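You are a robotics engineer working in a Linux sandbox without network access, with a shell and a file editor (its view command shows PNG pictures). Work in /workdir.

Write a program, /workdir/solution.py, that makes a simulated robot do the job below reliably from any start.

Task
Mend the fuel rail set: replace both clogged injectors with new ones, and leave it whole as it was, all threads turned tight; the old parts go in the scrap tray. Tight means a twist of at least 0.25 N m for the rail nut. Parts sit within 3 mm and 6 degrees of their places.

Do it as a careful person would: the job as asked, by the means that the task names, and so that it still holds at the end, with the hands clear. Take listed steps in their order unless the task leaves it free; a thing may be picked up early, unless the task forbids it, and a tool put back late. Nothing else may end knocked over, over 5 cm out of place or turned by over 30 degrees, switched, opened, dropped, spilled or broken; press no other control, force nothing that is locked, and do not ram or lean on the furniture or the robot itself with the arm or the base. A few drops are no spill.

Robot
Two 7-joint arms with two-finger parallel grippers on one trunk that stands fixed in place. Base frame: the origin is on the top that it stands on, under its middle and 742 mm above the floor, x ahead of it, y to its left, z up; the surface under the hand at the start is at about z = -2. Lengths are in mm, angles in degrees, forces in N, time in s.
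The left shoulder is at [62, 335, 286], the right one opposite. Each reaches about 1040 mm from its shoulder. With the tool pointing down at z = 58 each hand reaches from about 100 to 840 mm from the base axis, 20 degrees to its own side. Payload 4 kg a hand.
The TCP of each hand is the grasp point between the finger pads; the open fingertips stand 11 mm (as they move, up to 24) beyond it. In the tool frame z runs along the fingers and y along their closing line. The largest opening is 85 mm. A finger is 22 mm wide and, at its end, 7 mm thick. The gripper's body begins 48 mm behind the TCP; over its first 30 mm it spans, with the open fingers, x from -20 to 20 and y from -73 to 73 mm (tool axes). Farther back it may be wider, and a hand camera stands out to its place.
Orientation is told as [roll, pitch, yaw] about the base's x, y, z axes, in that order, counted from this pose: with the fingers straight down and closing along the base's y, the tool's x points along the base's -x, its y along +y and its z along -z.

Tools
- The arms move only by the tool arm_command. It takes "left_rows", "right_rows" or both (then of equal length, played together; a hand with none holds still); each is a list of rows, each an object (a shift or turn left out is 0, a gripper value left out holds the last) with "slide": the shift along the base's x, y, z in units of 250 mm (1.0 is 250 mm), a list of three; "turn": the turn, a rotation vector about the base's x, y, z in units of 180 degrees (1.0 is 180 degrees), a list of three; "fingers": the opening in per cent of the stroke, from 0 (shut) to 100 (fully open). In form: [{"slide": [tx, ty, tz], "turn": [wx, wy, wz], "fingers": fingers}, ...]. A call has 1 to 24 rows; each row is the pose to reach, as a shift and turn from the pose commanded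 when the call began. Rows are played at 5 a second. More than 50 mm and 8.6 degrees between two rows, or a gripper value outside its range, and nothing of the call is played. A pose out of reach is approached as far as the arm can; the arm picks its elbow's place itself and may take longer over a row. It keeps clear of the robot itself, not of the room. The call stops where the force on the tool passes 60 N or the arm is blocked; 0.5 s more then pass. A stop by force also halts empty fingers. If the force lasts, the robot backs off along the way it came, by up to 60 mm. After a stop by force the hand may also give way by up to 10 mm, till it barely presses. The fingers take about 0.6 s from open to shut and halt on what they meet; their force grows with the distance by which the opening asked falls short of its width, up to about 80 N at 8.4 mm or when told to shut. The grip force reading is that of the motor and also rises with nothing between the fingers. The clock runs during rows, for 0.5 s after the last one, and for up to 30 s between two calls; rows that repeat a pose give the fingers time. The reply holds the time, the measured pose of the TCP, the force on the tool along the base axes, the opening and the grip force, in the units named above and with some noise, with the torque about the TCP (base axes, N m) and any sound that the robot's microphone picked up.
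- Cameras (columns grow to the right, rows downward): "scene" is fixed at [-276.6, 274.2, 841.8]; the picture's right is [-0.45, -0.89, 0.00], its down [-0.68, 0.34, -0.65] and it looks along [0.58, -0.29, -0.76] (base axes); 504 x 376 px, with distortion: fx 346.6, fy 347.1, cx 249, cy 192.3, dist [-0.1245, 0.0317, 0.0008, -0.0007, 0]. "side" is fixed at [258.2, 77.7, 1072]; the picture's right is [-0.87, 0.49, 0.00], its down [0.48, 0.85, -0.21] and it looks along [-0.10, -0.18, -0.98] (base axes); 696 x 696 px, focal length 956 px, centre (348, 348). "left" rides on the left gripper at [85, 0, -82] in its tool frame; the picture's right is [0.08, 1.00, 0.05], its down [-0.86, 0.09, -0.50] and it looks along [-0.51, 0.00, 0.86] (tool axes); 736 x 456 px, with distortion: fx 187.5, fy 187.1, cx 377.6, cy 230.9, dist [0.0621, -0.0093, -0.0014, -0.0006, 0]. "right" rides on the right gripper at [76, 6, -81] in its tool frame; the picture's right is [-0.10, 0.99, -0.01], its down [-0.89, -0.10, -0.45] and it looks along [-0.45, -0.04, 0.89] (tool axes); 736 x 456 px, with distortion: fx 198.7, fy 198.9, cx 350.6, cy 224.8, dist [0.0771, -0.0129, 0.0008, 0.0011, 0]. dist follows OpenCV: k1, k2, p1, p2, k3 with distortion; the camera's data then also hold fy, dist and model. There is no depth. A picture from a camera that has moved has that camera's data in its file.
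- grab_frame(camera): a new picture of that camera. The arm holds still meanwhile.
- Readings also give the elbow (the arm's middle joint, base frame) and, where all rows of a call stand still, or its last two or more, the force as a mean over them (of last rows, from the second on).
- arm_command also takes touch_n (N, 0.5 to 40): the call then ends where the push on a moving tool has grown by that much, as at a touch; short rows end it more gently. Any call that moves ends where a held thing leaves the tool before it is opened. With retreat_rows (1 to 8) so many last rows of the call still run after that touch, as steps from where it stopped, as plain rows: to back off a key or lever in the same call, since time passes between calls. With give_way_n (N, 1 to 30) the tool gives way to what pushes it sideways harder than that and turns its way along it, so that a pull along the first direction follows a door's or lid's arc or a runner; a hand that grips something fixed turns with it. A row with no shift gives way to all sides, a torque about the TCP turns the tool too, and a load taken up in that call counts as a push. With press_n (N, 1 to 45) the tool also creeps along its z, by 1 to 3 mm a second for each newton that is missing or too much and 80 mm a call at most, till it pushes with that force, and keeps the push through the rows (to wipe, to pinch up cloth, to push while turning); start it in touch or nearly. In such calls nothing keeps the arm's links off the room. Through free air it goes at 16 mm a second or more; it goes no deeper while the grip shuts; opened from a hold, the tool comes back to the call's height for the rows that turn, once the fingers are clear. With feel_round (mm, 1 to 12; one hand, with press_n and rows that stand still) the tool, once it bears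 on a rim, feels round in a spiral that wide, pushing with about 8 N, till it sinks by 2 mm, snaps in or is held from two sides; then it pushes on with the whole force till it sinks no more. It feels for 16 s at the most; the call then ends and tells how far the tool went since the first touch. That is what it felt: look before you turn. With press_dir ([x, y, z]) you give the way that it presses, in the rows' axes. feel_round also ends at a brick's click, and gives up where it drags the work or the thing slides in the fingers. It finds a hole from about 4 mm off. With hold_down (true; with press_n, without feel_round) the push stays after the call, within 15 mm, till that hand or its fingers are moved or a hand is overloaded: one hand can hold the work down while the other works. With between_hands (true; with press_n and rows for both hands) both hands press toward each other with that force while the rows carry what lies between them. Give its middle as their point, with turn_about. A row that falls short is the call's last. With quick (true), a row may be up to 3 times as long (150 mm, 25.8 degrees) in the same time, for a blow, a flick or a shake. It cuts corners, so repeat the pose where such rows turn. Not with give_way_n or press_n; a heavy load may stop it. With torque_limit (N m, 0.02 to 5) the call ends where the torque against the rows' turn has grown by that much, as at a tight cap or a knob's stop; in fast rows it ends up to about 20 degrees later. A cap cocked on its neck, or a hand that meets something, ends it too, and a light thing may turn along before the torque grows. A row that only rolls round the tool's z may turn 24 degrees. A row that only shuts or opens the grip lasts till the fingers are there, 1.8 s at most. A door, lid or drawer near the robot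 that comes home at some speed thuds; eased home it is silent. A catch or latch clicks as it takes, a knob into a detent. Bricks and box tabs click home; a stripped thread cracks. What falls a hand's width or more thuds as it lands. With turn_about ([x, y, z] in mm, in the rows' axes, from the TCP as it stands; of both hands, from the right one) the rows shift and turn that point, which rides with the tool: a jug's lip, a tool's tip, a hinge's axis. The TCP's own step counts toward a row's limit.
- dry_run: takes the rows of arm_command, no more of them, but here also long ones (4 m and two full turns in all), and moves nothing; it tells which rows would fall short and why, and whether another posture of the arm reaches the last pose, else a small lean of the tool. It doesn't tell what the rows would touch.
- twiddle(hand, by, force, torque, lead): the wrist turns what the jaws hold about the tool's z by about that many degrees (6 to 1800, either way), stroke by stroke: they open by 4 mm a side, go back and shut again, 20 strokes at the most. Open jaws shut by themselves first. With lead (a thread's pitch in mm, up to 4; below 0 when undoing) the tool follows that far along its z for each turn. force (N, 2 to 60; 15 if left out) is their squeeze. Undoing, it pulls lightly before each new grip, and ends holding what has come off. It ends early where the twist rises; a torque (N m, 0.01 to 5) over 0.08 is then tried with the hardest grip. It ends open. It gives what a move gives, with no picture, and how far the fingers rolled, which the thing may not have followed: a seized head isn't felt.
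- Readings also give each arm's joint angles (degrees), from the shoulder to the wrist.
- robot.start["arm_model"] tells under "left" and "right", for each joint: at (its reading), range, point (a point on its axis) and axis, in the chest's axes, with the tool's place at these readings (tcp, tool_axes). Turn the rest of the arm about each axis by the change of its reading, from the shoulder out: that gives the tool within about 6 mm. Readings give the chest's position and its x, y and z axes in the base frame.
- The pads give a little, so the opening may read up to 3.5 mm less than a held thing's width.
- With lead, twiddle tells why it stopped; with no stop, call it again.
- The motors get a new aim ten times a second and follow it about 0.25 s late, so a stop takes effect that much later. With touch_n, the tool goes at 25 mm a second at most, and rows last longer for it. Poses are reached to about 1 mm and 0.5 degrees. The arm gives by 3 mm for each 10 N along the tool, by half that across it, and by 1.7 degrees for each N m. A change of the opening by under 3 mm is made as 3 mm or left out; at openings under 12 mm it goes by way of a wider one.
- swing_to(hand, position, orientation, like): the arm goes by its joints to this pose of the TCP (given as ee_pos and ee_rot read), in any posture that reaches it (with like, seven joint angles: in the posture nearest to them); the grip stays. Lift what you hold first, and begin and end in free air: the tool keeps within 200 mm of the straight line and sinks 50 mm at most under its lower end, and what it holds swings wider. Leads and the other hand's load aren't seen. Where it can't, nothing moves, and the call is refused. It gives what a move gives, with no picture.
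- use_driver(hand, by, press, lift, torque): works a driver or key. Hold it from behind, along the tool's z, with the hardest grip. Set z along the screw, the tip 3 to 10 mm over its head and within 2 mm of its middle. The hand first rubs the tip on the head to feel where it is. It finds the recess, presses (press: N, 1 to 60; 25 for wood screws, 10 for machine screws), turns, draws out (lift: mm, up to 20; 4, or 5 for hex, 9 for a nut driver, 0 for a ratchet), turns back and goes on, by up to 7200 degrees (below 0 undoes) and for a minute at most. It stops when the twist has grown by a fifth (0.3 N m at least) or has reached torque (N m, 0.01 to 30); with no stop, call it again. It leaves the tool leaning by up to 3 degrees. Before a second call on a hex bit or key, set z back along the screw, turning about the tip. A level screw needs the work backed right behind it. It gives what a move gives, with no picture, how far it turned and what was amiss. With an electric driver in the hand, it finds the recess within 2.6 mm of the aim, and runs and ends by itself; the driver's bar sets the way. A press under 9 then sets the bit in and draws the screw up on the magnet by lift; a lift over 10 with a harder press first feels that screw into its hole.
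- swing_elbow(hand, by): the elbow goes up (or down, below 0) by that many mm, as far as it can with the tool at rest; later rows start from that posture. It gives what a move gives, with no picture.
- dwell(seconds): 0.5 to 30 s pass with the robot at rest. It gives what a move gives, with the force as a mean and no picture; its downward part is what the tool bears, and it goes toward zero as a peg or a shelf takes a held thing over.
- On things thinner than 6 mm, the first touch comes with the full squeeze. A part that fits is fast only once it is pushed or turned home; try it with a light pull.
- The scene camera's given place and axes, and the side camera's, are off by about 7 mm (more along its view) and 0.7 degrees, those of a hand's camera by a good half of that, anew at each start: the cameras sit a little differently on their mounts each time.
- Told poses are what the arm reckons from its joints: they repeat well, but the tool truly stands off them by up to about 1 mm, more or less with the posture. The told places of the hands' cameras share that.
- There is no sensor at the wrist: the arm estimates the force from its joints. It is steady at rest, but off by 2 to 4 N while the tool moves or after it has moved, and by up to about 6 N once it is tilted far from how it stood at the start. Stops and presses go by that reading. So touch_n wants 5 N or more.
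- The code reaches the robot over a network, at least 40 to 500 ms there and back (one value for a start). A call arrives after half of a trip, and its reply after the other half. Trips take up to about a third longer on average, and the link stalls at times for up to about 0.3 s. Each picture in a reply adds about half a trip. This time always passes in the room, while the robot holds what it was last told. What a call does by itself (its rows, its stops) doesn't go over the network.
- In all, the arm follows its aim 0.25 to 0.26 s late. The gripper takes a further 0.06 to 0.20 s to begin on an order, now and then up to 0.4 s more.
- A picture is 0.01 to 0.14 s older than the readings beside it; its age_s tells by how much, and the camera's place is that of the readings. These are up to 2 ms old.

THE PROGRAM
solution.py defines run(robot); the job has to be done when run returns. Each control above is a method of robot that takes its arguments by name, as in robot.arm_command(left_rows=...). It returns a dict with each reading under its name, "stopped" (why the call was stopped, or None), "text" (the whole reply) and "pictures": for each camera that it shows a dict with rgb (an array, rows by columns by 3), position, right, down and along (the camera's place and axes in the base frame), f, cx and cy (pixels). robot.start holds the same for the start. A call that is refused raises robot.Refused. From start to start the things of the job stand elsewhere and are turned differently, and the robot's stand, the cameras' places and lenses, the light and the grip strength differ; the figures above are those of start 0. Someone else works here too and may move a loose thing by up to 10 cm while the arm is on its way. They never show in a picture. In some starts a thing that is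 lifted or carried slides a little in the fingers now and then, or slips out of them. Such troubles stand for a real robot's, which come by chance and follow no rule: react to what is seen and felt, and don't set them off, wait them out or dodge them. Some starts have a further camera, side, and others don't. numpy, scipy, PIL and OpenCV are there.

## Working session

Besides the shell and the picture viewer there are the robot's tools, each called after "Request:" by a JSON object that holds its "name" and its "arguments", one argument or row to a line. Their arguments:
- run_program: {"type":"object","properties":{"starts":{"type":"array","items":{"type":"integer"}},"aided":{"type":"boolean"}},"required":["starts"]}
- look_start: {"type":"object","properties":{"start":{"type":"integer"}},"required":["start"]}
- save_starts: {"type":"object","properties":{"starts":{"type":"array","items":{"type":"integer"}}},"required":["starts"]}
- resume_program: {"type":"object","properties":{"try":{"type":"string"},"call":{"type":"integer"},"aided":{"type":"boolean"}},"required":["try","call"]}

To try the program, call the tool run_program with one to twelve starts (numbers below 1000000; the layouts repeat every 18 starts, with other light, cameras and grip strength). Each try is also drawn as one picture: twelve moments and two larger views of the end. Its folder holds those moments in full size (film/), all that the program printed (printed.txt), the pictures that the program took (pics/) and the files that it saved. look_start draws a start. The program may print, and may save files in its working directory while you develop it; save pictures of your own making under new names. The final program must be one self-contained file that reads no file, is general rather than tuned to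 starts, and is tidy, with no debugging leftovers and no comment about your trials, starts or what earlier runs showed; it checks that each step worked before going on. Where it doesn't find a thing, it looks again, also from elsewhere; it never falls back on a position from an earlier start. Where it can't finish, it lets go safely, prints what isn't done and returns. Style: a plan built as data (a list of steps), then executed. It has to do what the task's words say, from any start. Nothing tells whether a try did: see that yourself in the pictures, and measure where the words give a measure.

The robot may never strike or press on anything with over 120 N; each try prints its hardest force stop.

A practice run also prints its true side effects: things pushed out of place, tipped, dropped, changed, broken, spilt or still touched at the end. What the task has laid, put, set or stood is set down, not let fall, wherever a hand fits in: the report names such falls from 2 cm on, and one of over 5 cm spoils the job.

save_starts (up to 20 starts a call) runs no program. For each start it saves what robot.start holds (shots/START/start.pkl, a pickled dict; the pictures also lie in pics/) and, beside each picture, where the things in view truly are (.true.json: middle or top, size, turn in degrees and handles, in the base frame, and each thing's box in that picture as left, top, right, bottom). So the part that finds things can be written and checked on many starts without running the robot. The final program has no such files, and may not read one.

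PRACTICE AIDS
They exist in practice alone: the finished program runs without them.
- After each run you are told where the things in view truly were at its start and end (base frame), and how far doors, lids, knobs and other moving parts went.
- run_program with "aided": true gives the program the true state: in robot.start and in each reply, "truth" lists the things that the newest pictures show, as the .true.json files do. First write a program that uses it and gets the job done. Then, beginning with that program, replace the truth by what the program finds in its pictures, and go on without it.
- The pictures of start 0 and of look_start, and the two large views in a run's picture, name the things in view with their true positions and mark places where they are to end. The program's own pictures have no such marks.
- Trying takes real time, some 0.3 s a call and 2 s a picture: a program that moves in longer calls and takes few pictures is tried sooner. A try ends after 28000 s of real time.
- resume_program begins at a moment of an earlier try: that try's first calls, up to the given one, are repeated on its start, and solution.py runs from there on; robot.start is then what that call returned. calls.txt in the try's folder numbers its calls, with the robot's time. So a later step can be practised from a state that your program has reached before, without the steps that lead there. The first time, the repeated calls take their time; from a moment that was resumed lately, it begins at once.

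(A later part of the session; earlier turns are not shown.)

Request:
{"name": "run_program", "arguments": {
  "starts": [110,112,113,114,115,116,118,119,120,121,122,123]
}}

```text
start 110: the program ran to its end; ended at 1313 s after 634 calls; force stops 0; side effects: none; picture: runs/036_start110/film.png
truly, at the start (base frame, mm): fuel rail middle [277.0, 90.0, 110.0], turned -103.0 degrees; port injector middle [295.0, 189.0, 68.0], turned -103.0 degrees; port injector middle [280.0, 124.0, 68.0], turned -103.0 degrees; port injector middle [424.0, 419.0, 5.0], turned 80.0 degrees; port injector middle [341.0, 392.0, 6.0], turned 38.0 degrees; rail nut middle [310.0, 233.0, 127.0], turned 19.0 degrees; rail nut middle [243.0, -54.0, 126.0], turned -103.0 degrees; clogged injector middle [265.0, 58.0, 68.0], turned -103.0 degrees; clogged injector middle [249.0, -7.0, 68.0], turned -103.0 degrees; scrap tray inside top [219.0, -198.0, 0.0], turned 94.0 degrees; leaflet middle [539.0, 126.0, 137.0], turned -98.0 degrees; scrap tray middle [219.0, -198.0, 13.0], turned -86.0 degrees
truly, at the end (base frame, mm): fuel rail middle [277.0, 90.0, 110.0], turned -103.0 degrees; port injector middle [295.0, 189.0, 68.0], turned -103.0 degrees; port injector middle [280.0, 124.0, 68.0], turned -103.0 degrees; port injector middle [265.0, 58.0, 68.0], turned -103.0 degrees; port injector middle [249.0, -7.0, 68.0], turned -103.0 degrees; rail nut middle [310.0, 233.0, 126.0], turned -122.0 degrees; rail nut middle [243.0, -54.0, 126.0], turned -14.0 degrees; clogged injector middle [241.0, -234.0, 10.0], turned 106.0 degrees; clogged injector middle [241.0, -163.0, 9.0], turned 69.0 degrees; scrap tray inside top [219.0, -198.0, 0.0], turned 94.0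 degrees
A rail nut has taken a twist of 0.70 N m and is tight.
A rail nut has taken a twist of 0.45 N m and is tight.
The fuel rail set is mended.

start 112: the program ran to its end; ended at 1671 s after 743 calls; force stops 0; side effects: none; picture: runs/036_start112/film.png
truly, at the start (base frame, mm): fuel rail middle [218.0, 64.0, 112.0], turned -80.0 degrees; port injector middle [84.0, 144.0, 7.0], turned 4.0 degrees; port injector middle [208.0, 97.0, 70.0], turned -80.0 degrees; port injector middle [219.0, 31.0, 70.0], turned -80.0 degrees; port injector middle [110.0, 225.0, 7.0], turned -24.0 degrees; rail nut middle [193.0, 209.0, 128.0], turned -80.0 degrees; rail nut middle [242.0, -80.0, 129.0], turned 126.0 degrees; clogged injector middle [197.0, 162.0, 70.0], turned -80.0 degrees; clogged injector middle [230.0, -35.0, 70.0], turned -80.0 degrees; scrap tray inside top [272.0, -199.0, 3.0], turned 87.0 degrees; leaflet middle [493.0, 42.0, 125.0], turned -74.0 degrees; scrap tray middle [272.0, -199.0, 17.0], turned -93.0 degrees
truly, at the end (base frame, mm): fuel rail middle [217.0, 64.0, 112.0], turned -81.0 degrees; port injector middle [230.0, -35.0, 70.0], turned -81.0 degrees; port injector middle [208.0, 97.0, 70.0], turned -80.0 degrees; port injector middle [219.0, 31.0, 70.0], turned -80.0 degrees; port injector middle [197.0, 162.0, 70.0], turned -81.0 degrees; rail nut middle [193.0, 209.0, 128.0], turned -140.0 degrees; rail nut middle [242.0, -80.0, 128.0], turned -66.0 degrees; clogged injector middle [281.0, -226.0, 11.0], turned -50.0 degrees; clogged injector middle [272.0, -169.0, 11.0], turned -93.0 degrees; scrap tray inside top [272.0, -199.0, 3.0], turned 87.0 degrees
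Trouble in the step 'scrap the first clogged injector': the injector slipped out of the left hand.
Trouble in the step 'put the rail back': the rail slipped out of the right hand.
A rail nut has taken a twist of 0.54 N m and is tight.
A rail nut has taken a twist of 0.50 N m and is tight.
The fuel rail set is mended.

start 113: the program ran to its end; ended at 1500 s after 634 calls; force stops 0; side effects: none; picture: runs/036_start113/film.png
truly, at the start (base frame, mm): fuel rail middle [284.0, 93.0, 110.0], turned -90.0 degrees; port injector middle [199.0, 5.0, 5.0], turned -137.0 degrees; port injector middle [279.0, 127.0, 68.0], turned -90.0 degrees; port injector middle [280.0, 60.0, 68.0], turned -90.0 degrees; port injector middle [199.0, 401.0, 5.0], turned 60.0 degrees; rail nut middle [284.0, 240.0, 125.0], turned -90.0 degrees; rail nut middle [284.0, -53.0, 127.0], turned -80.0 degrees; clogged injector middle [279.0, 194.0, 68.0], turned -90.0 degrees; clogged injector middle [280.0, -7.0, 68.0], turned -90.0 degrees; scrap tray inside top [292.0, -177.0, 1.0], turned 100.0 degrees; leaflet middle [568.0, 124.0, 124.0], turned -100.0 degrees; scrap tray middle [292.0, -177.0, 15.0], turned -80.0 degrees
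truly, at the end (base frame, mm): fuel rail middle [284.0, 94.0, 110.0], turned -90.0 degrees; port injector middle [279.0, 194.0, 68.0], turned -91.0 degrees; port injector middle [279.0, 127.0, 68.0], turned -90.0 degrees; port injector middle [280.0, 60.0, 68.0], turned -90.0 degrees; port injector middle [280.0, -7.0, 68.0], turned -91.0 degrees; rail nut middle [284.0, 240.0, 125.0], turned 49.0 degrees; rail nut middle [284.0, -53.0, 125.0], turned -41.0 degrees; clogged injector middle [288.0, -229.0, 9.0], turned -85.0 degrees; clogged injector middle [316.0, -189.0, 9.0], turned -47.0 degrees; scrap tray inside top [292.0, -177.0, 1.0], turned 100.0 degrees
A rail nut has taken a twist of 0.50 N m and is tight.
A rail nut has taken a twist of 0.62 N m and is tight.
The fuel rail set is mended.

start 114: the program ran to its end; ended at 1291 s after 596 calls; force stops 0; side effects: none; picture: runs/036_start114/film.png
truly, at the start (base frame, mm): fuel rail middle [274.0, 70.0, 116.0], turned -83.0 degrees; port injector middle [87.0, 174.0, 3.0], turned -41.0 degrees; port injector middle [167.0, 48.0, 2.0], turned -43.0 degrees; port injector middle [274.0, 33.0, 70.0], turned -83.0 degrees; port injector middle [283.0, -39.0, 70.0], turned -83.0 degrees; rail nut middle [255.0, 228.0, 133.0], turned 71.0 degrees; rail nut middle [294.0, -88.0, 135.0], turned 139.0 degrees; clogged injector middle [265.0, 105.0, 70.0], turned -83.0 degrees; clogged injector middle [256.0, 177.0, 70.0], turned -83.0 degrees; scrap tray inside top [319.0, -214.0, -3.0], turned 89.0 degrees; scrap tray middle [319.0, -214.0, 11.0], turned -91.0 degrees; leaflet middle [545.0, 180.0, 129.0], turned -83.0 degrees
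truly, at the end (base frame, mm): fuel rail middle [274.0, 70.0, 116.0], turned -83.0 degrees; port injector middle [265.0, 105.0, 70.0], turned -83.0 degrees; port injector middle [256.0, 177.0, 70.0], turned -82.0 degrees; port injector middle [274.0, 33.0, 70.0], turned -83.0 degrees; port injector middle [283.0, -39.0, 70.0], turned -83.0 degrees; rail nut middle [255.0, 228.0, 133.0], turned 44.0 degrees; rail nut middle [294.0, -88.0, 133.0], turned 96.0 degrees; clogged injector middle [336.0, -245.0, 6.0], turned 129.0 degrees; clogged injector middle [285.0, -171.0, 6.0], turned 119.0 degrees; scrap tray inside top [319.0, -214.0, -3.0], turned 89.0 degrees
A rail nut has taken a twist of 0.65 N m and is tight.
A rail nut has taken a twist of 0.48 N m and is tight.
The fuel rail set is mended.

start 115: the program ran to its end; ended at 1404 s after 727 calls; force stops 0; side effects: none; picture: runs/036_start115/film.png
truly, at the start (base frame, mm): fuel rail middle [266.0, 42.0, 108.0], turned -78.0 degrees; port injector middle [345.0, 340.0, 3.0], turned -166.0 degrees; port injector middle [254.0, 74.0, 66.0], turned -78.0 degrees; port injector middle [185.0, 173.0, 7.0], turned -153.0 degrees; port injector middle [283.0, -57.0, 66.0], turned -78.0 degrees; rail nut middle [234.0, 186.0, 124.0], turned -78.0 degrees; rail nut middle [298.0, -102.0, 127.0], turned 47.0 degrees; clogged injector middle [269.0, 8.0, 66.0], turned -78.0 degrees; clogged injector middle [240.0, 140.0, 66.0], turned -78.0 degrees; scrap tray inside top [311.0, -264.0, -2.0], turned 88.0 degrees; leaflet middle [498.0, 63.0, 120.0], turned -73.0 degrees; scrap tray middle [311.0, -264.0, 12.0], turned -92.0 degrees
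truly, at the end (base frame, mm): fuel rail middle [266.0, 42.0, 108.0], turned -78.0 degrees; port injector middle [240.0, 140.0, 66.0], turned -79.0 degrees; port injector middle [254.0, 74.0, 66.0], turned -78.0 degrees; port injector middle [269.0, 8.0, 66.0], turned -78.0 degrees; port injector middle [283.0, -57.0, 66.0], turned -78.0 degrees; rail nut middle [234.0, 186.0, 124.0], turned -117.0 degrees; rail nut middle [298.0, -102.0, 124.0], turned -39.0 degrees; clogged injector middle [346.0, -280.0, 7.0], turned 149.0 degrees; clogged injector middle [299.0, -258.0, 7.0], turned 145.0 degrees; scrap tray inside top [311.0, -264.0, -2.0], turned 88.0 degrees
Trouble in the step 'fit the second new injector': the injector slipped out of the right hand.
A rail nut has taken a twist of 0.43 N m and is tight.
A rail nut has taken a twist of 0.50 N m and is tight.
The fuel rail set is mended.

start 116: the program ran to its end; ended at 1472 s after 685 calls; force stops 0; side effects: none; picture: runs/036_start116/film.png
truly, at the start (base frame, mm): fuel rail middle [306.0, -95.0, 109.0], turned -90.0 degrees; port injector middle [301.0, 6.0, 66.0], turned -90.0 degrees; port injector middle [301.0, -61.0, 66.0], turned -90.0 degrees; port injector middle [285.0, 107.0, 3.0], turned 134.0 degrees; port injector middle [311.0, 275.0, 3.0], turned -68.0 degrees; rail nut middle [305.0, 52.0, 126.0], turned -16.0 degrees; rail nut middle [307.0, -242.0, 124.0], turned -90.0 degrees; clogged injector middle [301.0, -129.0, 66.0], turned -90.0 degrees; clogged injector middle [302.0, -196.0, 66.0], turned -90.0 degrees; scrap tray inside top [294.0, -371.0, -2.0], turned 88.0 degrees; leaflet middle [577.0, -152.0, 137.0], turned -88.0 degrees; scrap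 tray middle [294.0, -371.0, 11.0], turned -92.0 degrees; leaflet middle [904.0, -92.0, 137.0], turned 90.0 degrees
truly, at the end (base frame, mm): fuel rail middle [306.0, -95.0, 108.0], turned -90.0 degrees; port injector middle [301.0, 6.0, 66.0], turned -90.0 degrees; port injector middle [301.0, -61.0, 66.0], turned -90.0 degrees; port injector middle [302.0, -196.0, 66.0], turned -89.0 degrees; port injector middle [301.0, -128.0, 66.0], turned -91.0 degrees; rail nut middle [305.0, 52.0, 124.0], turned -93.0 degrees; rail nut middle [307.0, -242.0, 124.0], turned -110.0 degrees; clogged injector middle [301.0, -410.0, 7.0], turned 115.0 degrees; clogged injector middle [303.0, -356.0, 7.0], turned 53.0 degrees; scrap tray inside top [294.0, -371.0, -2.0], turned 88.0 degrees; scrap tray middle [294.0, -371.0, 11.0], turned -92.0 degrees
A rail nut has taken a twist of 0.60 N m and is tight.
A rail nut has taken a twist of 0.80 N m and is tight.
The fuel rail set is mended.

start 118: the program ran to its end; ended at 1813 s after 784 calls; force stops 0; side effects: none; picture: runs/036_start118/film.png
truly, at the start (base frame, mm): fuel rail middle [273.0, -94.0, 113.0], turned -101.0 degrees; port injector middle [287.0, 6.0, 71.0], turned -101.0 degrees; port injector middle [274.0, -60.0, 71.0], turned -101.0 degrees; port injector middle [141.0, -6.0, 8.0], turned -69.0 degrees; port injector middle [420.0, 132.0, 8.0], turned 179.0 degrees; rail nut middle [300.0, 50.0, 129.0], turned -101.0 degrees; rail nut middle [245.0, -238.0, 129.0], turned -101.0 degrees; clogged injector middle [262.0, -126.0, 71.0], turned -101.0 degrees; clogged injector middle [249.0, -191.0, 71.0], turned -101.0 degrees; scrap tray inside top [194.0, -382.0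, 4.0], turned 83.0 degrees; leaflet middle [577.0, -71.0, 142.0], turned -100.0 degrees; scrap tray middle [194.0, -382.0, 18.0], turned -97.0 degrees
truly, at the end (base frame, mm): fuel rail middle [272.0, -94.0, 113.0], turned -101.0 degrees; port injector middle [287.0, 6.0, 71.0], turned -101.0 degrees; port injector middle [274.0, -60.0, 71.0], turned -101.0 degrees; port injector middle [262.0, -126.0, 71.0], turned -101.0 degrees; port injector middle [249.0, -191.0, 71.0], turned -100.0 degrees; rail nut middle [300.0, 50.0, 129.0], turned -67.0 degrees; rail nut middle [245.0, -238.0, 129.0], turned 84.0 degrees; clogged injector middle [155.0, -391.0, 13.0], turned 14.0 degrees; clogged injector middle [208.0, -376.0, 13.0], turned 53.0 degrees; scrap tray inside top [194.0, -382.0, 4.0], turned 83.0 degrees; scrap tray middle [194.0, -382.0, 18.0], turned -97.0 degrees
Trouble in the step 'fit the second new injector': the injector slipped out of the left hand.
Trouble in the step 'fit the second new injector': the fingers did not shut on the injector.
Trouble in the step 'screw the first rail nut on tight': the nut is no longer where it was.
A rail nut has taken a twist of 0.46 N m and is tight.
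A rail nut has taken a twist of 0.52 N m and is tight.
The fuel rail set is mended.

start 119: the program ran to its end; ended at 1477 s after 681 calls; force stops 0; side effects: none; picture: runs/036_start119/film.png
truly, at the start (base frame, mm): fuel rail middle [282.0, -42.0, 121.0], turned -89.0 degrees; port injector middle [126.0, 218.0, 1.0], turned 71.0 degrees; port injector middle [277.0, -4.0, 73.0], turned -89.0 degrees; port injector middle [277.0, -81.0, 73.0], turned -89.0 degrees; port injector middle [413.0, 119.0, 3.0], turned -124.0 degrees; rail nut middle [280.0, 125.0, 139.0], turned -89.0 degrees; rail nut middle [284.0, -210.0, 139.0], turned 84.0 degrees; clogged injector middle [276.0, 72.0, 73.0], turned -89.0 degrees; clogged injector middle [278.0, -157.0, 73.0], turned -89.0 degrees; scrap tray inside top [154.0, -76.0, -4.0], turned -180.0 degrees; leaflet middle [573.0, -48.0, 114.0], turned -87.0 degrees; scrap tray middle [154.0, -76.0, 10.0], turned 0.0 degrees
truly, at the end (base frame, mm): fuel rail middle [282.0, -43.0, 121.0], turned -89.0 degrees; port injector middle [276.0, 72.0, 73.0], turned -92.0 degrees; port injector middle [277.0, -4.0, 73.0], turned -89.0 degrees; port injector middle [277.0, -81.0, 73.0], turned -89.0 degrees; port injector middle [278.0, -157.0, 73.0], turned -90.0 degrees; rail nut middle [280.0, 125.0, 138.0], turned 36.0 degrees; rail nut middle [284.0, -210.0, 138.0], turned -46.0 degrees; clogged injector middle [111.0, -104.0, 5.0], turned -1.0 degrees; clogged injector middle [202.0, -78.0, 5.0], turned -172.0 degrees; scrap tray inside top [154.0, -77.0, -4.0], turned -180.0 degrees
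Trouble in the step 'fit the second new injector': the injector is no longer where it was.
A rail nut has taken a twist of 0.47 N m and is tight.
A rail nut has taken a twist of 0.65 N m and is tight.
The fuel rail set is mended.

start 120: the program ran to its end; ended at 1340 s after 670 calls; force stops 0; side effects: none; picture: runs/036_start120/film.png
truly, at the start (base frame, mm): fuel rail middle [284.0, 51.0, 110.0], turned -97.0 degrees; port injector middle [293.0, 153.0, 68.0], turned -97.0 degrees; port injector middle [223.0, 384.0, 4.0], turned 65.0 degrees; port injector middle [275.0, 18.0, 68.0], turned -97.0 degrees; port injector middle [153.0, 91.0, 4.0], turned -147.0 degrees; rail nut middle [303.0, 199.0, 126.0], turned -97.0 degrees; rail nut middle [265.0, -97.0, 126.0], turned -97.0 degrees; clogged injector middle [284.0, 86.0, 68.0], turned -97.0 degrees; clogged injector middle [266.0, -49.0, 68.0], turned -97.0 degrees; scrap tray inside top [238.0, -247.0, -1.0], turned 96.0 degrees; leaflet middle [580.0, 135.0, 133.0], turned -91.0 degrees; scrap tray middle [238.0, -247.0, 13.0], turned -84.0 degrees
truly, at the end (base frame, mm): fuel rail middle [284.0, 51.0, 110.0], turned -98.0 degrees; port injector middle [293.0, 153.0, 68.0], turned -97.0 degrees; port injector middle [284.0, 86.0, 68.0], turned -100.0 degrees; port injector middle [275.0, 18.0, 68.0], turned -97.0 degrees; port injector middle [266.0, -49.0, 68.0], turned -100.0 degrees; rail nut middle [303.0, 199.0, 126.0], turned -100.0 degrees; rail nut middle [265.0, -97.0, 126.0], turned -94.0 degrees; clogged injector middle [220.0, -236.0, 8.0], turned 141.0 degrees; clogged injector middle [251.0, -251.0, 8.0], turned 128.0 degrees; scrap tray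 inside top [238.0, -247.0, -1.0], turned 96.0 degrees
A rail nut has taken a twist of 0.54 N m and is tight.
A rail nut has taken a twist of 0.78 N m and is tight.
The fuel rail set is mended.

start 121: the program ran to its end; ended at 1802 s after 831 calls; force stops 1, the hardest at 60 N; side effects: none; picture: runs/036_start121/film.png
truly, at the start (base frame, mm): fuel rail middle [272.0, 64.0, 115.0], turned -93.0 degrees; port injector middle [272.0, 169.0, 71.0], turned -93.0 degrees; port injector middle [323.0, 132.0, 28.0], turned 129.0 degrees; port injector middle [265.0, 30.0, 71.0], turned -93.0 degrees; port injector middle [362.0, 241.0, 6.0], turned 139.0 degrees; rail nut middle [280.0, 217.0, 133.0], turned -170.0 degrees; rail nut middle [264.0, -88.0, 131.0], turned -93.0 degrees; clogged injector middle [269.0, 99.0, 71.0], turned -93.0 degrees; clogged injector middle [262.0, -40.0, 71.0], turned -93.0 degrees; scrap tray inside top [236.0, -234.0, 1.0], turned 88.0 degrees; leaflet middle [540.0, 55.0, 127.0], turned -102.0 degrees; scrap tray middle [236.0, -234.0, 16.0], turned -92.0 degrees
truly, at the end (base frame, mm): fuel rail middle [271.0, 65.0, 115.0], turned -93.0 degrees; port injector middle [272.0, 169.0, 71.0], turned -93.0 degrees; port injector middle [269.0, 99.0, 71.0], turned -92.0 degrees; port injector middle [265.0, 30.0, 71.0], turned -93.0 degrees; port injector middle [262.0, -40.0, 71.0], turned -92.0 degrees; rail nut middle [280.0, 217.0, 131.0], turned 83.0 degrees; rail nut middle [264.0, -88.0, 131.0], turned 0.0 degrees; clogged injector middle [234.0, -219.0, 10.0], turned 92.0 degrees; clogged injector middle [226.0, -246.0, 10.0], turned -121.0 degrees; scrap tray inside top [236.0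, -234.0, 1.0], turned 88.0 degrees
Trouble in the step 'take off the second rail nut': the nut slipped out of the right hand.
Trouble in the step 'fit the first new injector': the injector does not snap into its seat.
Trouble in the step 'fit the first new injector': the injector slipped out of the right hand.
Trouble in the step 'fit the first new injector': the injector slipped out of the right hand.
A rail nut has taken a twist of 0.42 N m and is tight.
A rail nut has taken a twist of 0.42 N m and is tight.
The fuel rail set is mended.

start 122: the program ran to its end; ended at 1436 s after 704 calls; force stops 0; side effects: none; picture: runs/036_start122/film.png
truly, at the start (base frame, mm): fuel rail middle [252.0, -80.0, 121.0], turned -55.0 degrees; port injector middle [93.0, 241.0, 6.0], turned 29.0 degrees; port injector middle [53.0, 174.0, 4.0], turned 81.0 degrees; port injector middle [269.0, -113.0, 74.0], turned -55.0 degrees; port injector middle [311.0, -174.0, 74.0], turned -55.0 degrees; rail nut middle [158.0, 54.0, 139.0], turned 108.0 degrees; rail nut middle [345.0, -213.0, 138.0], turned -55.0 degrees; clogged injector middle [226.0, -52.0, 74.0], turned -55.0 degrees; clogged injector middle [183.0, 9.0, 74.0], turned -55.0 degrees; scrap tray inside top [372.0, -332.0, -2.0], turned -72.0 degrees; leaflet middle [401.0, 161.0, 127.0], turned -55.0 degrees; scrap tray middle [372.0, -332.0, 11.0], turned 108.0 degrees
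truly, at the end (base frame, mm): fuel rail middle [251.0, -80.0, 121.0], turned -55.0 degrees; port injector middle [183.0, 9.0, 74.0], turned -56.0 degrees; port injector middle [226.0, -52.0, 74.0], turned -55.0 degrees; port injector middle [269.0, -113.0, 74.0], turned -55.0 degrees; port injector middle [311.0, -174.0, 74.0], turned -55.0 degrees; rail nut middle [158.0, 54.0, 138.0], turned -98.0 degrees; rail nut middle [345.0, -213.0, 138.0], turned 144.0 degrees; clogged injector middle [344.0, -305.0, 8.0], turned 148.0 degrees; clogged injector middle [409.0, -375.0, 8.0], turned 127.0 degrees; scrap tray inside top [372.0, -332.0, -2.0], turned -72.0 degrees; scrap tray middle [372.0, -332.0, 11.0], turned 108.0 degrees
Trouble in the step 'screw the first rail nut on tight': the nut slipped out of the left hand.
A rail nut has taken a twist of 0.49 N m and is tight.
A rail nut has taken a twist of 0.53 N m and is tight.
The fuel rail set is mended.

start 123: the program ran to its end; ended at 1344 s after 658 calls; force stops 0; side effects: none; picture: runs/036_start123/film.png
truly, at the start (base frame, mm): fuel rail middle [297.0, -50.0, 124.0], turned -81.0 degrees; port injector middle [275.0, 60.0, 77.0], turned -81.0 degrees; port injector middle [129.0, 85.0, 6.0], turned -5.0 degrees; port injector middle [298.0, -88.0, 77.0], turned -81.0 degrees; port injector middle [245.0, 321.0, 8.0], turned -22.0 degrees; rail nut middle [272.0, 112.0, 141.0], turned 61.0 degrees; rail nut middle [323.0, -212.0, 141.0], turned -81.0 degrees; clogged injector middle [286.0, -14.0, 77.0], turned -81.0 degrees; clogged injector middle [310.0, -162.0, 77.0], turned -81.0 degrees; scrap tray inside top [340.0, -352.0, 0.0], turned 92.0 degrees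; leaflet middle [586.0, -44.0, 139.0], turned -90.0 degrees; scrap tray middle [340.0, -352.0, 14.0], turned -88.0 degrees
truly, at the end (base frame, mm): fuel rail middle [298.0, -50.0, 124.0], turned -81.0 degrees; port injector middle [275.0, 60.0, 77.0], turned -81.0 degrees; port injector middle [286.0, -14.0, 77.0], turned -81.0 degrees; port injector middle [298.0, -88.0, 77.0], turned -81.0 degrees; port injector middle [310.0, -162.0, 77.0], turned -81.0 degrees; rail nut middle [272.0, 112.0, 141.0], turned -34.0 degrees; rail nut middle [323.0, -212.0, 141.0], turned -129.0 degrees; clogged injector middle [329.0, -390.0, 10.0], turned 80.0 degrees; clogged injector middle [347.0, -336.0, 10.0], turned 58.0 degrees; scrap tray inside top [339.0, -351.0, 0.0], turned 92.0 degrees; scrap tray middle [339.0, -351.0, 14.0], turned -88.0 degrees
A rail nut has taken a twist of 0.55 N m and is tight.
A rail nut has taken a twist of 0.84 N m and is tight.
The fuel rail set is mended.
```

```bash
cd /workdir/dev && ls && ls src && wc -l src/* && ls /workdir/runs | tail -30
```

```text
ba.py
base.py
cal0.py
common.py
dbg.py
e1.py
e10.py
e11.py
e12.py
e13.py
e2.py
e20.py
e21.py
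e22.py
e23.py
e24.py
e25.py
e3.py
e4.py
e5.py
e6.py
e7.py
e8.py
e9.py
ed.py
kin0.py
lay.py
lg.sh
lib.py
m0.py
m1.py
mall.sh
mk.sh
mock.py
mock_extra.py
mont.py
nuts.pkl
p1.py
p10.py
p2.py
p3.py
p4.py
p5.py
p6.py
p7.py
p8.py
p9.py
par.sh
src
src_017
src_018
src_024
src_025
src_026
src_028
src_029
src_030
st.py
sumr.py
t1.py
t10.py
t11.py
t12.py
t13.py
t14.py
t15.py
t16.py
t17.py
t18.py
t19.py
t2.py
t20.py
t21.py
t22.py
t23.py
t24.py
t25.py
t26.py
t27.py
t28.py
t3.py
t30.py
t31.py
t32.py
t33.py
t34.py
t35.py
t36.py
t37.py
t38.py
t39.py
t4.py
t40.py
t41.py
t42.py
t43.py
t44.py
t45.py
t46.py
t47.py
t48.py
t49.py
t5.py
t50.py
t51.py
t6.py
t7.py
t8.py
t9.py
truth.py
view.py
wrap.txt
a_geometry.py
b_robot_model.py
c_views.py
d_parts.py
e_hands.py
f_things.py
g_bench.py
h_worker.py
i_steps.py
   171 src/a_geometry.py
    70 src/b_robot_model.py
   275 src/c_views.py
    52 src/d_parts.py
   386 src/e_hands.py
   367 src/f_things.py
   245 src/g_bench.py
   347 src/h_worker.py
   360 src/i_steps.py
  2273 total
030_start98
030_start99
031_start95
032_start95
033_start95
034_start103
035_start101
035_start102
035_start105
035_start106
035_start107
035_start108
035_start110
035_start111
035_start112
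035_start117
035_start86
035_start95
036_start110
036_start112
036_start113
036_start114
036_start115
036_start116
036_start118
036_start119
036_start120
036_start121
036_start122
036_start123
```

```bash
cd /workdir && cat runs/036_start121/printed.txt | head -80; cat dev/lg.sh
```

```text
Trouble in the step 'take off the second rail nut': the nut slipped out of the right hand.
Trouble in the step 'fit the first new injector': the injector does not snap into its seat.
Trouble in the step 'fit the first new injector': the injector slipped out of the right hand.
Trouble in the step 'fit the first new injector': the injector slipped out of the right hand.
A rail nut has taken a twist of 0.42 N m and is tight.
A rail nut has taken a twist of 0.42 N m and is tight.
The fuel rail set is mended.
#!/bin/bash
# lg.sh run from to : compact log lines between call numbers
awk -v a=$2 -v b=$3 '{n=substr($2,2)+0} n>=a && n<=b' /workdir/runs/$1/log.txt | sed 's/  */ /g; s/\[ /[/g; s/ \]/]/g; s/cpu.*//; s/stopped: //; s/^ *[0-9.]* //' | ( [ -z "$Q" ] && sed 's/ q \[[^]]*\]//' || cat ) | cut -c1-${W:-170}
```

```bash
cd /workdir/dev && cat src/e_hands.py
```

```text
# ---------------------------------------------------------------- the hands

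FREE_ROOM = 25.0
PLAY = 12.0
TOUCH = 10.0
GIVE = 0.3
BOWS = 0, -35, 35, -70, 70, -110, 110, -160, 160


def true_camera_shift(view):
    """How far a hand camera truly is off its told place, found from where it sees the open fingers.

    The view is given in the tool frame, and so is the shift.
    """
    h, t = OPEN / 2, fingertip(OPEN)
    edges = [(np.multiply(a, (1, side, 1)), np.multiply(b, (1, side, 1)), side) for side in (-1, 1)
             for a, b in (((-11, h, t - 30), (-11, h, t - 4)), ((-6.5, h, t), (7.5, h, t)))]
    points = np.vstack([np.linspace(a, b, 10) for a, b, _ in edges])
    along = np.repeat([unit(b - a) * side for a, b, side in edges], 10, axis=0)
    normals = unit(view.project(points + along) - view.project(points))[:, ::-1] * (1, -1)
    across = np.arange(-14, 14.1, 0.7)
    shifts = box(across, across, np.arange(-14, 14.1, 2)) @ axes_from(view.camera.at, Y).T
    pixels, light = view.project(points - shifts[:, None]), np.log(view.tint("light") + 20)
    contrast = np.clip(sample(light, pixels + normals) - sample(light, pixels - normals), -0.6, 0.6).mean(1)
    shift = shifts[contrast.argmax()]
    for _ in range(3):
        seen = find_edges(view, "dark", view.project(points - shift), normals, 2)[0]
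        shift = least_squares(lambda d: ((view.project(points - d) - seen) * normals).sum(1), shift,
                              loss="soft_l1", f_scale=0.3).x
    return shift


class Hand:
    """One arm with its gripper and camera. `readings` is shared by both hands."""

    def __init__(self, robot, name, readings):
        self.robot, self.name, self.readings = robot, name, readings
        self.side = 1 if name == "left" else -1
        self.shoulder = SHOULDER * (1, self.side, 1)
        self.rest = from_above((370, 540 * self.side, 380), 60 * self.side)
        self.aim = self.pose
        self.mount = self.pose.inverse() @ camera_of(robot.start["pictures"][name])
        self.correction = upright(ORIGIN)
        self.held, self.grasp, self.held_gap, self.snapped = None, None, 0.0, False
        self.grip = self.first_grip = self.grip_bias = None
        self.random = np.random.default_rng(0)

    def read(self, what):
        return np.array(self.readings[f"{self.name}_{what}"], float)

    @property
    def pose(self):
        rotation = Rotation.from_euler("xyz", self.read("ee_rot"), degrees=True)
        return Pose(self.read("ee_pos"), rotation.as_matrix() @ DOWN)

    @property
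    def gap(self):
        return float(self.read("finger_gap"))

    @property
    def push(self):
        """The force with which the tool pushes down; below 0 it pulls."""
        return self.read("contact_force")[2]

    @property
    def load(self):
        """The parts of what is held, in the tool frame."""
        return self.held.parts(self.grip) if self.held else []

    def reach_to(self, point):
        return norm((point - self.shoulder)[:2])

    def heard(self, sound):
        return any(line.startswith("heard") and sound in line for line in self.readings["text"].splitlines())

    def arm_parts(self, tool=None):
        """The arm's links as they stand, or as they would with the tool at a pose."""
        elbow = elbow_for(self.side, tool) if tool else self.read("elbow")
        return [rod(self.shoulder, elbow, 62), rod(elbow, (tool or self.pose).backed(HAND_LENGTH).at, 55)]

    def parts(self, tool=None):
        return self.arm_parts(tool) + (tool or self.pose).place(gripper_parts(self.gap) + WRIST_PARTS + self.load)

    def gauge(self, obstacles, gap=None):
        """A function that tells how much room the arm and its load would have with the tool at a pose."""
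        points = hand_points(round(gap or self.gap))
        points = np.vstack([points, wireframe(self.load, 15)]) if self.held else points

        def room(tool, solid=obstacles):
            forearm = np.linspace(elbow_for(self.side, tool), tool.backed(HAND_LENGTH).at, 8)
            return solid.clearance(tool(points), solid.clearance(forearm, 105) - 50)

        return room

    def take_picture(self):
        return self.robot.grab_frame(camera=self.name)["pictures"][self.name]

    def calibrate(self, pictures):
        """Sets the camera's place right by pictures from several poses, in whose mean only the fingers stay sharp."""
        mean = dict(pictures[0], rgb=np.mean([picture["rgb"] for picture in pictures], axis=0))
        self.correction = upright(true_camera_shift(View(mean, self.mount)) @ self.mount.axes)

    def look(self, picture=None):
        """The view of a picture from its camera, or else of a new one."""
        picture = picture or self.take_picture()
        view = View(picture, camera_of(picture) @ self.correction)
        return view.without((camera_of(picture) @ self.mount.inverse()).place(gripper_parts(self.gap)))

    def take(self, thing, grasp):
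        """Notes that the fingers have shut on a thing, which brings it to their middle."""
        self.held, self.grasp, self.held_gap = thing, grasp, self.gap
        self.grip = (grasp.tool.inverse() @ thing.pose).moved(grasp.tool.local(self.pose.at) * (-1, 0, -1))
        if grasp.hold == "top":
            self.know_grip(self.grip, self.look())

    def see_grip(self, view):
        return self.held.fit_in_hand([view.seen_from(self.pose)], self.first_grip)

    def know_grip(self, grip, view):
        """Takes a measure of the grip, and notes by how much the hand's own view is off it."""
        self.grip = self.first_grip = grip
        self.grip_bias = self.see_grip(view).inverse() @ grip

    def check_grip(self):
        """Looks how far a thing held by its top has slid in the fingers, and tells whether it is still held so."""
        if abs(self.gap - self.held_gap) > 2.5:
            self.grasp.hold = "awkward"
        if self.grasp.hold == "top":
            self.grip = self.see_grip(self.look()) @ self.grip_bias
        return self.grasp.hold == "top"

    def tool_for_load(self, pose):
        """The tool pose that brings the held thing to a pose."""
        return pose @ self.grip.inverse()

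    def leave(self):
        """Notes that the held thing stays where it is now."""
        thing, self.held = self.held, None
        thing.pose = self.pose @ self.grip
        return thing

    def rows(self, poses):
        """The rows for poses, with turns that run on smoothly past half a revolution."""
        rows, last = [], ORIGIN
        for shift, vector in map(self.aim.way_to, poses):
            last = min(vector, vector - 360 * unit(vector), key=lambda v: norm(v - last))
            rows.append({"slide": (shift / 250).tolist(), "turn": (last / 180).tolist()})
        return rows

    def note(self, reply, aim=None):
        """Takes in the reply to a call that moved this arm."""
        self.readings.update(reply)
        self.aim = self.pose if aim is None or reply["stopped"] else aim
        self.snapped = self.heard("snap") or self.snapped and not self.heard("pop")
        if self.held and (self.gap < self.held_gap / 2 or "left the tool" in reply["text"]):
            thing = self.leave()
            thing.lost = True
            raise Trouble(f"the {thing.name} slipped out of the {self.name} hand")

    def command(self, rows, **options):
        """Plays rows and tells whether they were stopped."""
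        aim = self.aim.moved(np.multiply(rows[-1].get("slide", ORIGIN), 250))
        aim = aim.turned(np.multiply(rows[-1].get("turn", ORIGIN), 180))
        self.note(self.robot.arm_command(**{f"{self.name}_rows": rows}, **options), aim)
        if "out of reach" in self.readings["text"]:
            self.aim = self.pose
            raise Trouble(f"the {self.name} arm cannot reach its place")
        return bool(self.readings["stopped"])

    def set_gap(self, gap):
        self.command([{"fingers": float(np.clip(gap / 85 * 100, 0, 100))}])

    def is_at(self, pose, slack):
        shift, vector = self.pose.way_to(pose)
        return norm(shift) < slack and norm(vector) < slack * 0.6

    def follow(self, poses):
        """Goes through poses in free air and comes to rest at the last."""
        poses = [*poses, poses[-1]]
        for first in range(0, len(poses), 24):
            if self.command(self.rows(poses[first:first + 24])):
                raise Trouble(f"the {self.name} arm was stopped on its way")
        if not self.is_at(poses[-1], 2.0):
            self.command([{}, {}])
        if not self.is_at(poses[-1], 8.0):
            raise Trouble(f"the {self.name} arm did not get to its place")

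    def line(self, goal, step, start=None):
        start = start or self.aim
        shift, vector = start.way_to(goal)
        count = int(max(norm(shift) / step, norm(vector) / 8)) + 1
        return [start.moved(shift * k / count).turned(vector * k / count) for k in range(1, count + 1)]

    def move(self, goal, step=30):
        self.follow(self.line(goal, step))

    def settle(self, goal):
        """Goes to a pose and corrects what the readings show to be left over."""
        for slack in (0.4, 0.8, 1.0):
            if self.is_at(goal, slack):
                break
            self.aim = self.pose
            self.move(goal)

    def shift(self, vector, step=30, **options):
        """Shifts the aim, in touch with things or not, and tells whether that was stopped."""
        return self.command(self.rows(self.line(self.aim.moved(vector), step)), **options)

    def feel(self, vector, force=TOUCH):
        """Shifts slowly and tells whether that ended at a touch. A touch counts once it is felt twice."""
        end, way, first_touch = self.aim.at + vector, unit(vector), None
        while self.shift(vector, max(2.0, norm(vector) / 23), touch_n=force):
            vector = way * ((end - self.aim.at) @ way)
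            if vector @ way < GIVE * force + 1 or first_touch is not None and norm(self.aim.at - first_touch) < 1:
                return True
            first_touch = self.aim.at
        return False

    def ease_off(self):
        """Stops pushing down or pulling up."""
        self.shift((self.pose.at - self.aim.at) * Z)

    def press(self, force):
        """Pushes down until a snap is heard or the force is reached, and eases off."""
        for _ in range(18):
            if self.snapped or self.push >= force or self.shift(-np.clip((force - self.push) / 10, 0.7, 2) * Z):
                break
        self.ease_off()

    def is_held_down(self):
        """Tells by a light pull whether what the fingers grip is fast."""
        height = self.pose.at[2]
        self.shift(4 * Z)
        rise = self.pose.at[2] - height
        self.shift(-4 * Z)
        return rise < 2.5

    def roll(self, angle, rise=0.0, step=11, **options):
        """Turns the upright tool about the vertical, and tells whether that was stopped."""
        count = int(abs(angle) / step) + 1
        axis = -self.aim.axes[:, 2]
        return self.command([{"turn": (axis * angle * k / count / 180).tolist(),
                              "slide": [0, 0, rise * k / count / 250]}
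                             for k in range(1, count + 1)], **options)

    def twist_met(self, angle):
        """Turns what lies between the fingers with the hardest grip, lets go, and tells the twist that this freed."""
        self.set_gap(0)
        self.roll(angle)
        twist = self.read("wrist_torque")[2]
        self.set_gap(self.gap + PLAY / 2)
        return twist - self.read("wrist_torque")[2]

    def can_bend_to(self, pose):
        joints = joints_for(self.side, pose)
        return all(JOINTS_POSSIBLE[k, 0] <= joints[k] <= JOINTS_POSSIBLE[k, 1] for k in (3, 5))

    def raised(self, pose, height):
        """The pose lifted toward a height, as far as the joints allow."""
        while pose.at[2] < height and self.can_bend_to(pose.moved(20 * Z)):
            pose = pose.moved(20 * Z)
        return pose

    def drawn_clear(self, pose, room):
        """The pose drawn back until it has room round it, as far as the joints allow."""
        best, most = pose, room(pose)
        for backed in map(pose.backed, range(15, 160, 15)):
            if most >= FREE_ROOM or not self.can_bend_to(backed):
                break
            best, most = max((best, most), (backed, room(backed)), key=lambda pair: pair[1])
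        return best

    def arc(self, first, last):
        """The tool poses by which the joints go straight from one posture to another."""
        postures = np.linspace(first, last, int(abs(last - first).max() / 3) + 2)
        fine = [tool_for(self.side, joints) for joints in postures]
        steps = [max(norm(shift) / 40, norm(vector) / 7) for shift, vector in map(Pose.way_to, fine, fine[1:])]
        even_steps = np.linspace(0, sum(steps), int(sum(steps) + 1.99))
        shares = np.interp(even_steps, np.cumsum([0] + steps), np.linspace(0, 1, len(fine)))
        return [tool_for(self.side, first + (last - first) * share) for share in shares[1:]]

    def bowed(self, poses, bow):
        """The way on from the first of these poses to the last, with its middle bent aside by so much."""
        aside = bow * turn(Z * heading(poses[-1].at - poses[0].at)) @ Y
        shares = 1 - np.linspace(-1, 1, len(poses)) ** 4
        poses = [pose.moved(share * aside) for pose, share in zip(poses, shares)]
        return [pose for start, goal in zip(poses, poses[1:]) for pose in self.line(goal, 45, start)]

    def search(self, first, last, is_free):
        """A free route between postures, from trees of short moves grown at both ends; None if they do not meet."""
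        def nearest(tree, joints):
            return min(tree, key=lambda path: norm((path[-1] - joints) * JOINT_LEVERS))

        trees = [[first]], [[last]]
        for count in range(1200):
            target = self.random.uniform(*JOINTS_POSSIBLE.T)
            path = nearest(trees[count % 2], target)
            way = target - path[-1]
            path = path + [path[-1] + way * min(1, self.random.uniform(4, 25) / norm(way * JOINT_LEVERS))]
            if is_free(self.arc(*path[-2:])):
                trees[count % 2].append(path)
                rest = nearest(trees[1 - count % 2], path[-1])
                if is_free(self.arc(path[-1], rest[-1])):
                    path, route = (rest + path[::-1] if count % 2 else path + rest[::-1]), []
                    while len(path) > 1:
                        far = next((k for k in range(len(path) - 1, 1, -1) if is_free(self.arc(path[0], path[k]))), 1)
                        route, path = route + self.arc(path[0], path[far]), path[far:]
                    return route
        return None

    def plain_routes(self, start, goal):
        """Routes between two poses that rise, cross and sink, the lowest first; for a load also ones that bow aside."""
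        for height in (0, 120, 180, 240, 320, 420):
            up, down = self.raised(start, height), self.raised(goal, height)
            arc = [up] + self.arc(joints_for(self.side, up), joints_for(self.side, down))
            for bow in BOWS if self.held else BOWS[:1]:
                crossing = self.bowed(arc, bow)
                if not bow or all(map(self.can_bend_to, crossing)):
                    yield self.line(up, 40, start) + crossing + self.line(goal, 30, down)

    def routes(self, start, goal, room, parts, hazard):
        """Free routes between two poses, the safest first. They come close only to parts that are close at an end."""
        def is_free(route):
            return all(-120 < pose.at[0] < 720 and abs(pose.at[1]) < 660 and room(pose, kept_clear) >= 0
                       for pose in route[1::2] + route[::2])

        def risk(route):
            return hazard(np.array([self.held.middle(pose @ self.grip) for pose in route])).sum() if self.held else 0

        plain = sorted(self.plain_routes(start, goal), key=risk)
        solids = (Solid([part]) for part in parts)
        at_ends = np.array([min(FREE_ROOM, room(start, solid), room(goal, solid)) for solid in solids])
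        for slack in (3, 13, 19):
            kept_clear = Solid(parts, np.maximum(at_ends - slack, min(at_ends.min() - 3, 12)))
            yield from filter(is_free, plain)
            yield from filter(None, [self.search(joints_for(self.side, start), joints_for(self.side, goal), is_free)])

    def can_follow(self, poses):
        some = poses[::-(len(poses) // 24 + 1)][::-1]
        try:
            return "every row is in reach" in self.robot.dry_run(**{f"{self.name}_rows": self.rows(some)})["text"]
        except self.robot.Refused:
            return False

    def ease_posture(self):
        """Rolls the wrist back from beyond half a turn and brings the elbow up, which is where routes expect them."""
        wrist = self.read("joint angles")[6]
        if abs(wrist - joints_for(self.side, self.pose)[6]) > 260:
            self.roll(0.3 * wrist * self.side)
        for _ in range(3):
            if norm(self.read("elbow") - elbow_for(self.side, self.pose)) > 130:
                self.note(self.robot.swing_elbow(hand=self.name, by=400))

    def is_wound_up(self):
        """Tells whether an empty arm is in quite another posture than routes expect."""
        joints = self.read("joint angles")
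        return not self.held and (abs(joints[0]) > 160 or abs(joints - joints_for(self.side, self.pose)).max() > 120)

    def unwind(self):
        """At rest, goes by the joints to the posture that routes expect there, with the elbow out of the way."""
        joints = joints_for(self.side, self.rest)
        angles = Rotation.from_matrix(self.rest.axes @ DOWN).as_euler("xyz", degrees=True)
        if abs(self.read("joint angles") - joints).max() > 20:
            with contextlib.suppress(self.robot.Refused):
                self.note(self.robot.swing_to(hand=self.name, position=self.rest.at.tolist(),
                                              orientation=angles.tolist(), like=joints.tolist()))

    def travel(self, goal, obstacles, gap=None, hazard=None):
        """Goes to a pose, clear of the obstacles, and arrives with this opening."""
        room, present_room = self.gauge(obstacles, gap), self.gauge(obstacles)
        if room(goal) < -3:
            raise NoRoom(f"there is no room for the {self.name} hand at its place")
        way_out = self.drawn_clear(self.aim, lambda pose: min(room(pose), present_room(pose)))
        if way_out is not self.aim:
            self.move(way_out)
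        if gap and abs(gap - self.gap) > 2:
            self.set_gap(gap)
        self.ease_posture()
        way_in, self.aim = self.drawn_clear(goal, room), self.pose
        for route in self.routes(self.aim, way_in, room, obstacles.parts, hazard):
            route += self.line(goal, 25, way_in)
            if self.can_follow(route):
                self.follow(route)
                self.ease_posture()
                return
        raise NoRoom(f"the {self.name} arm finds no way to its place")
```

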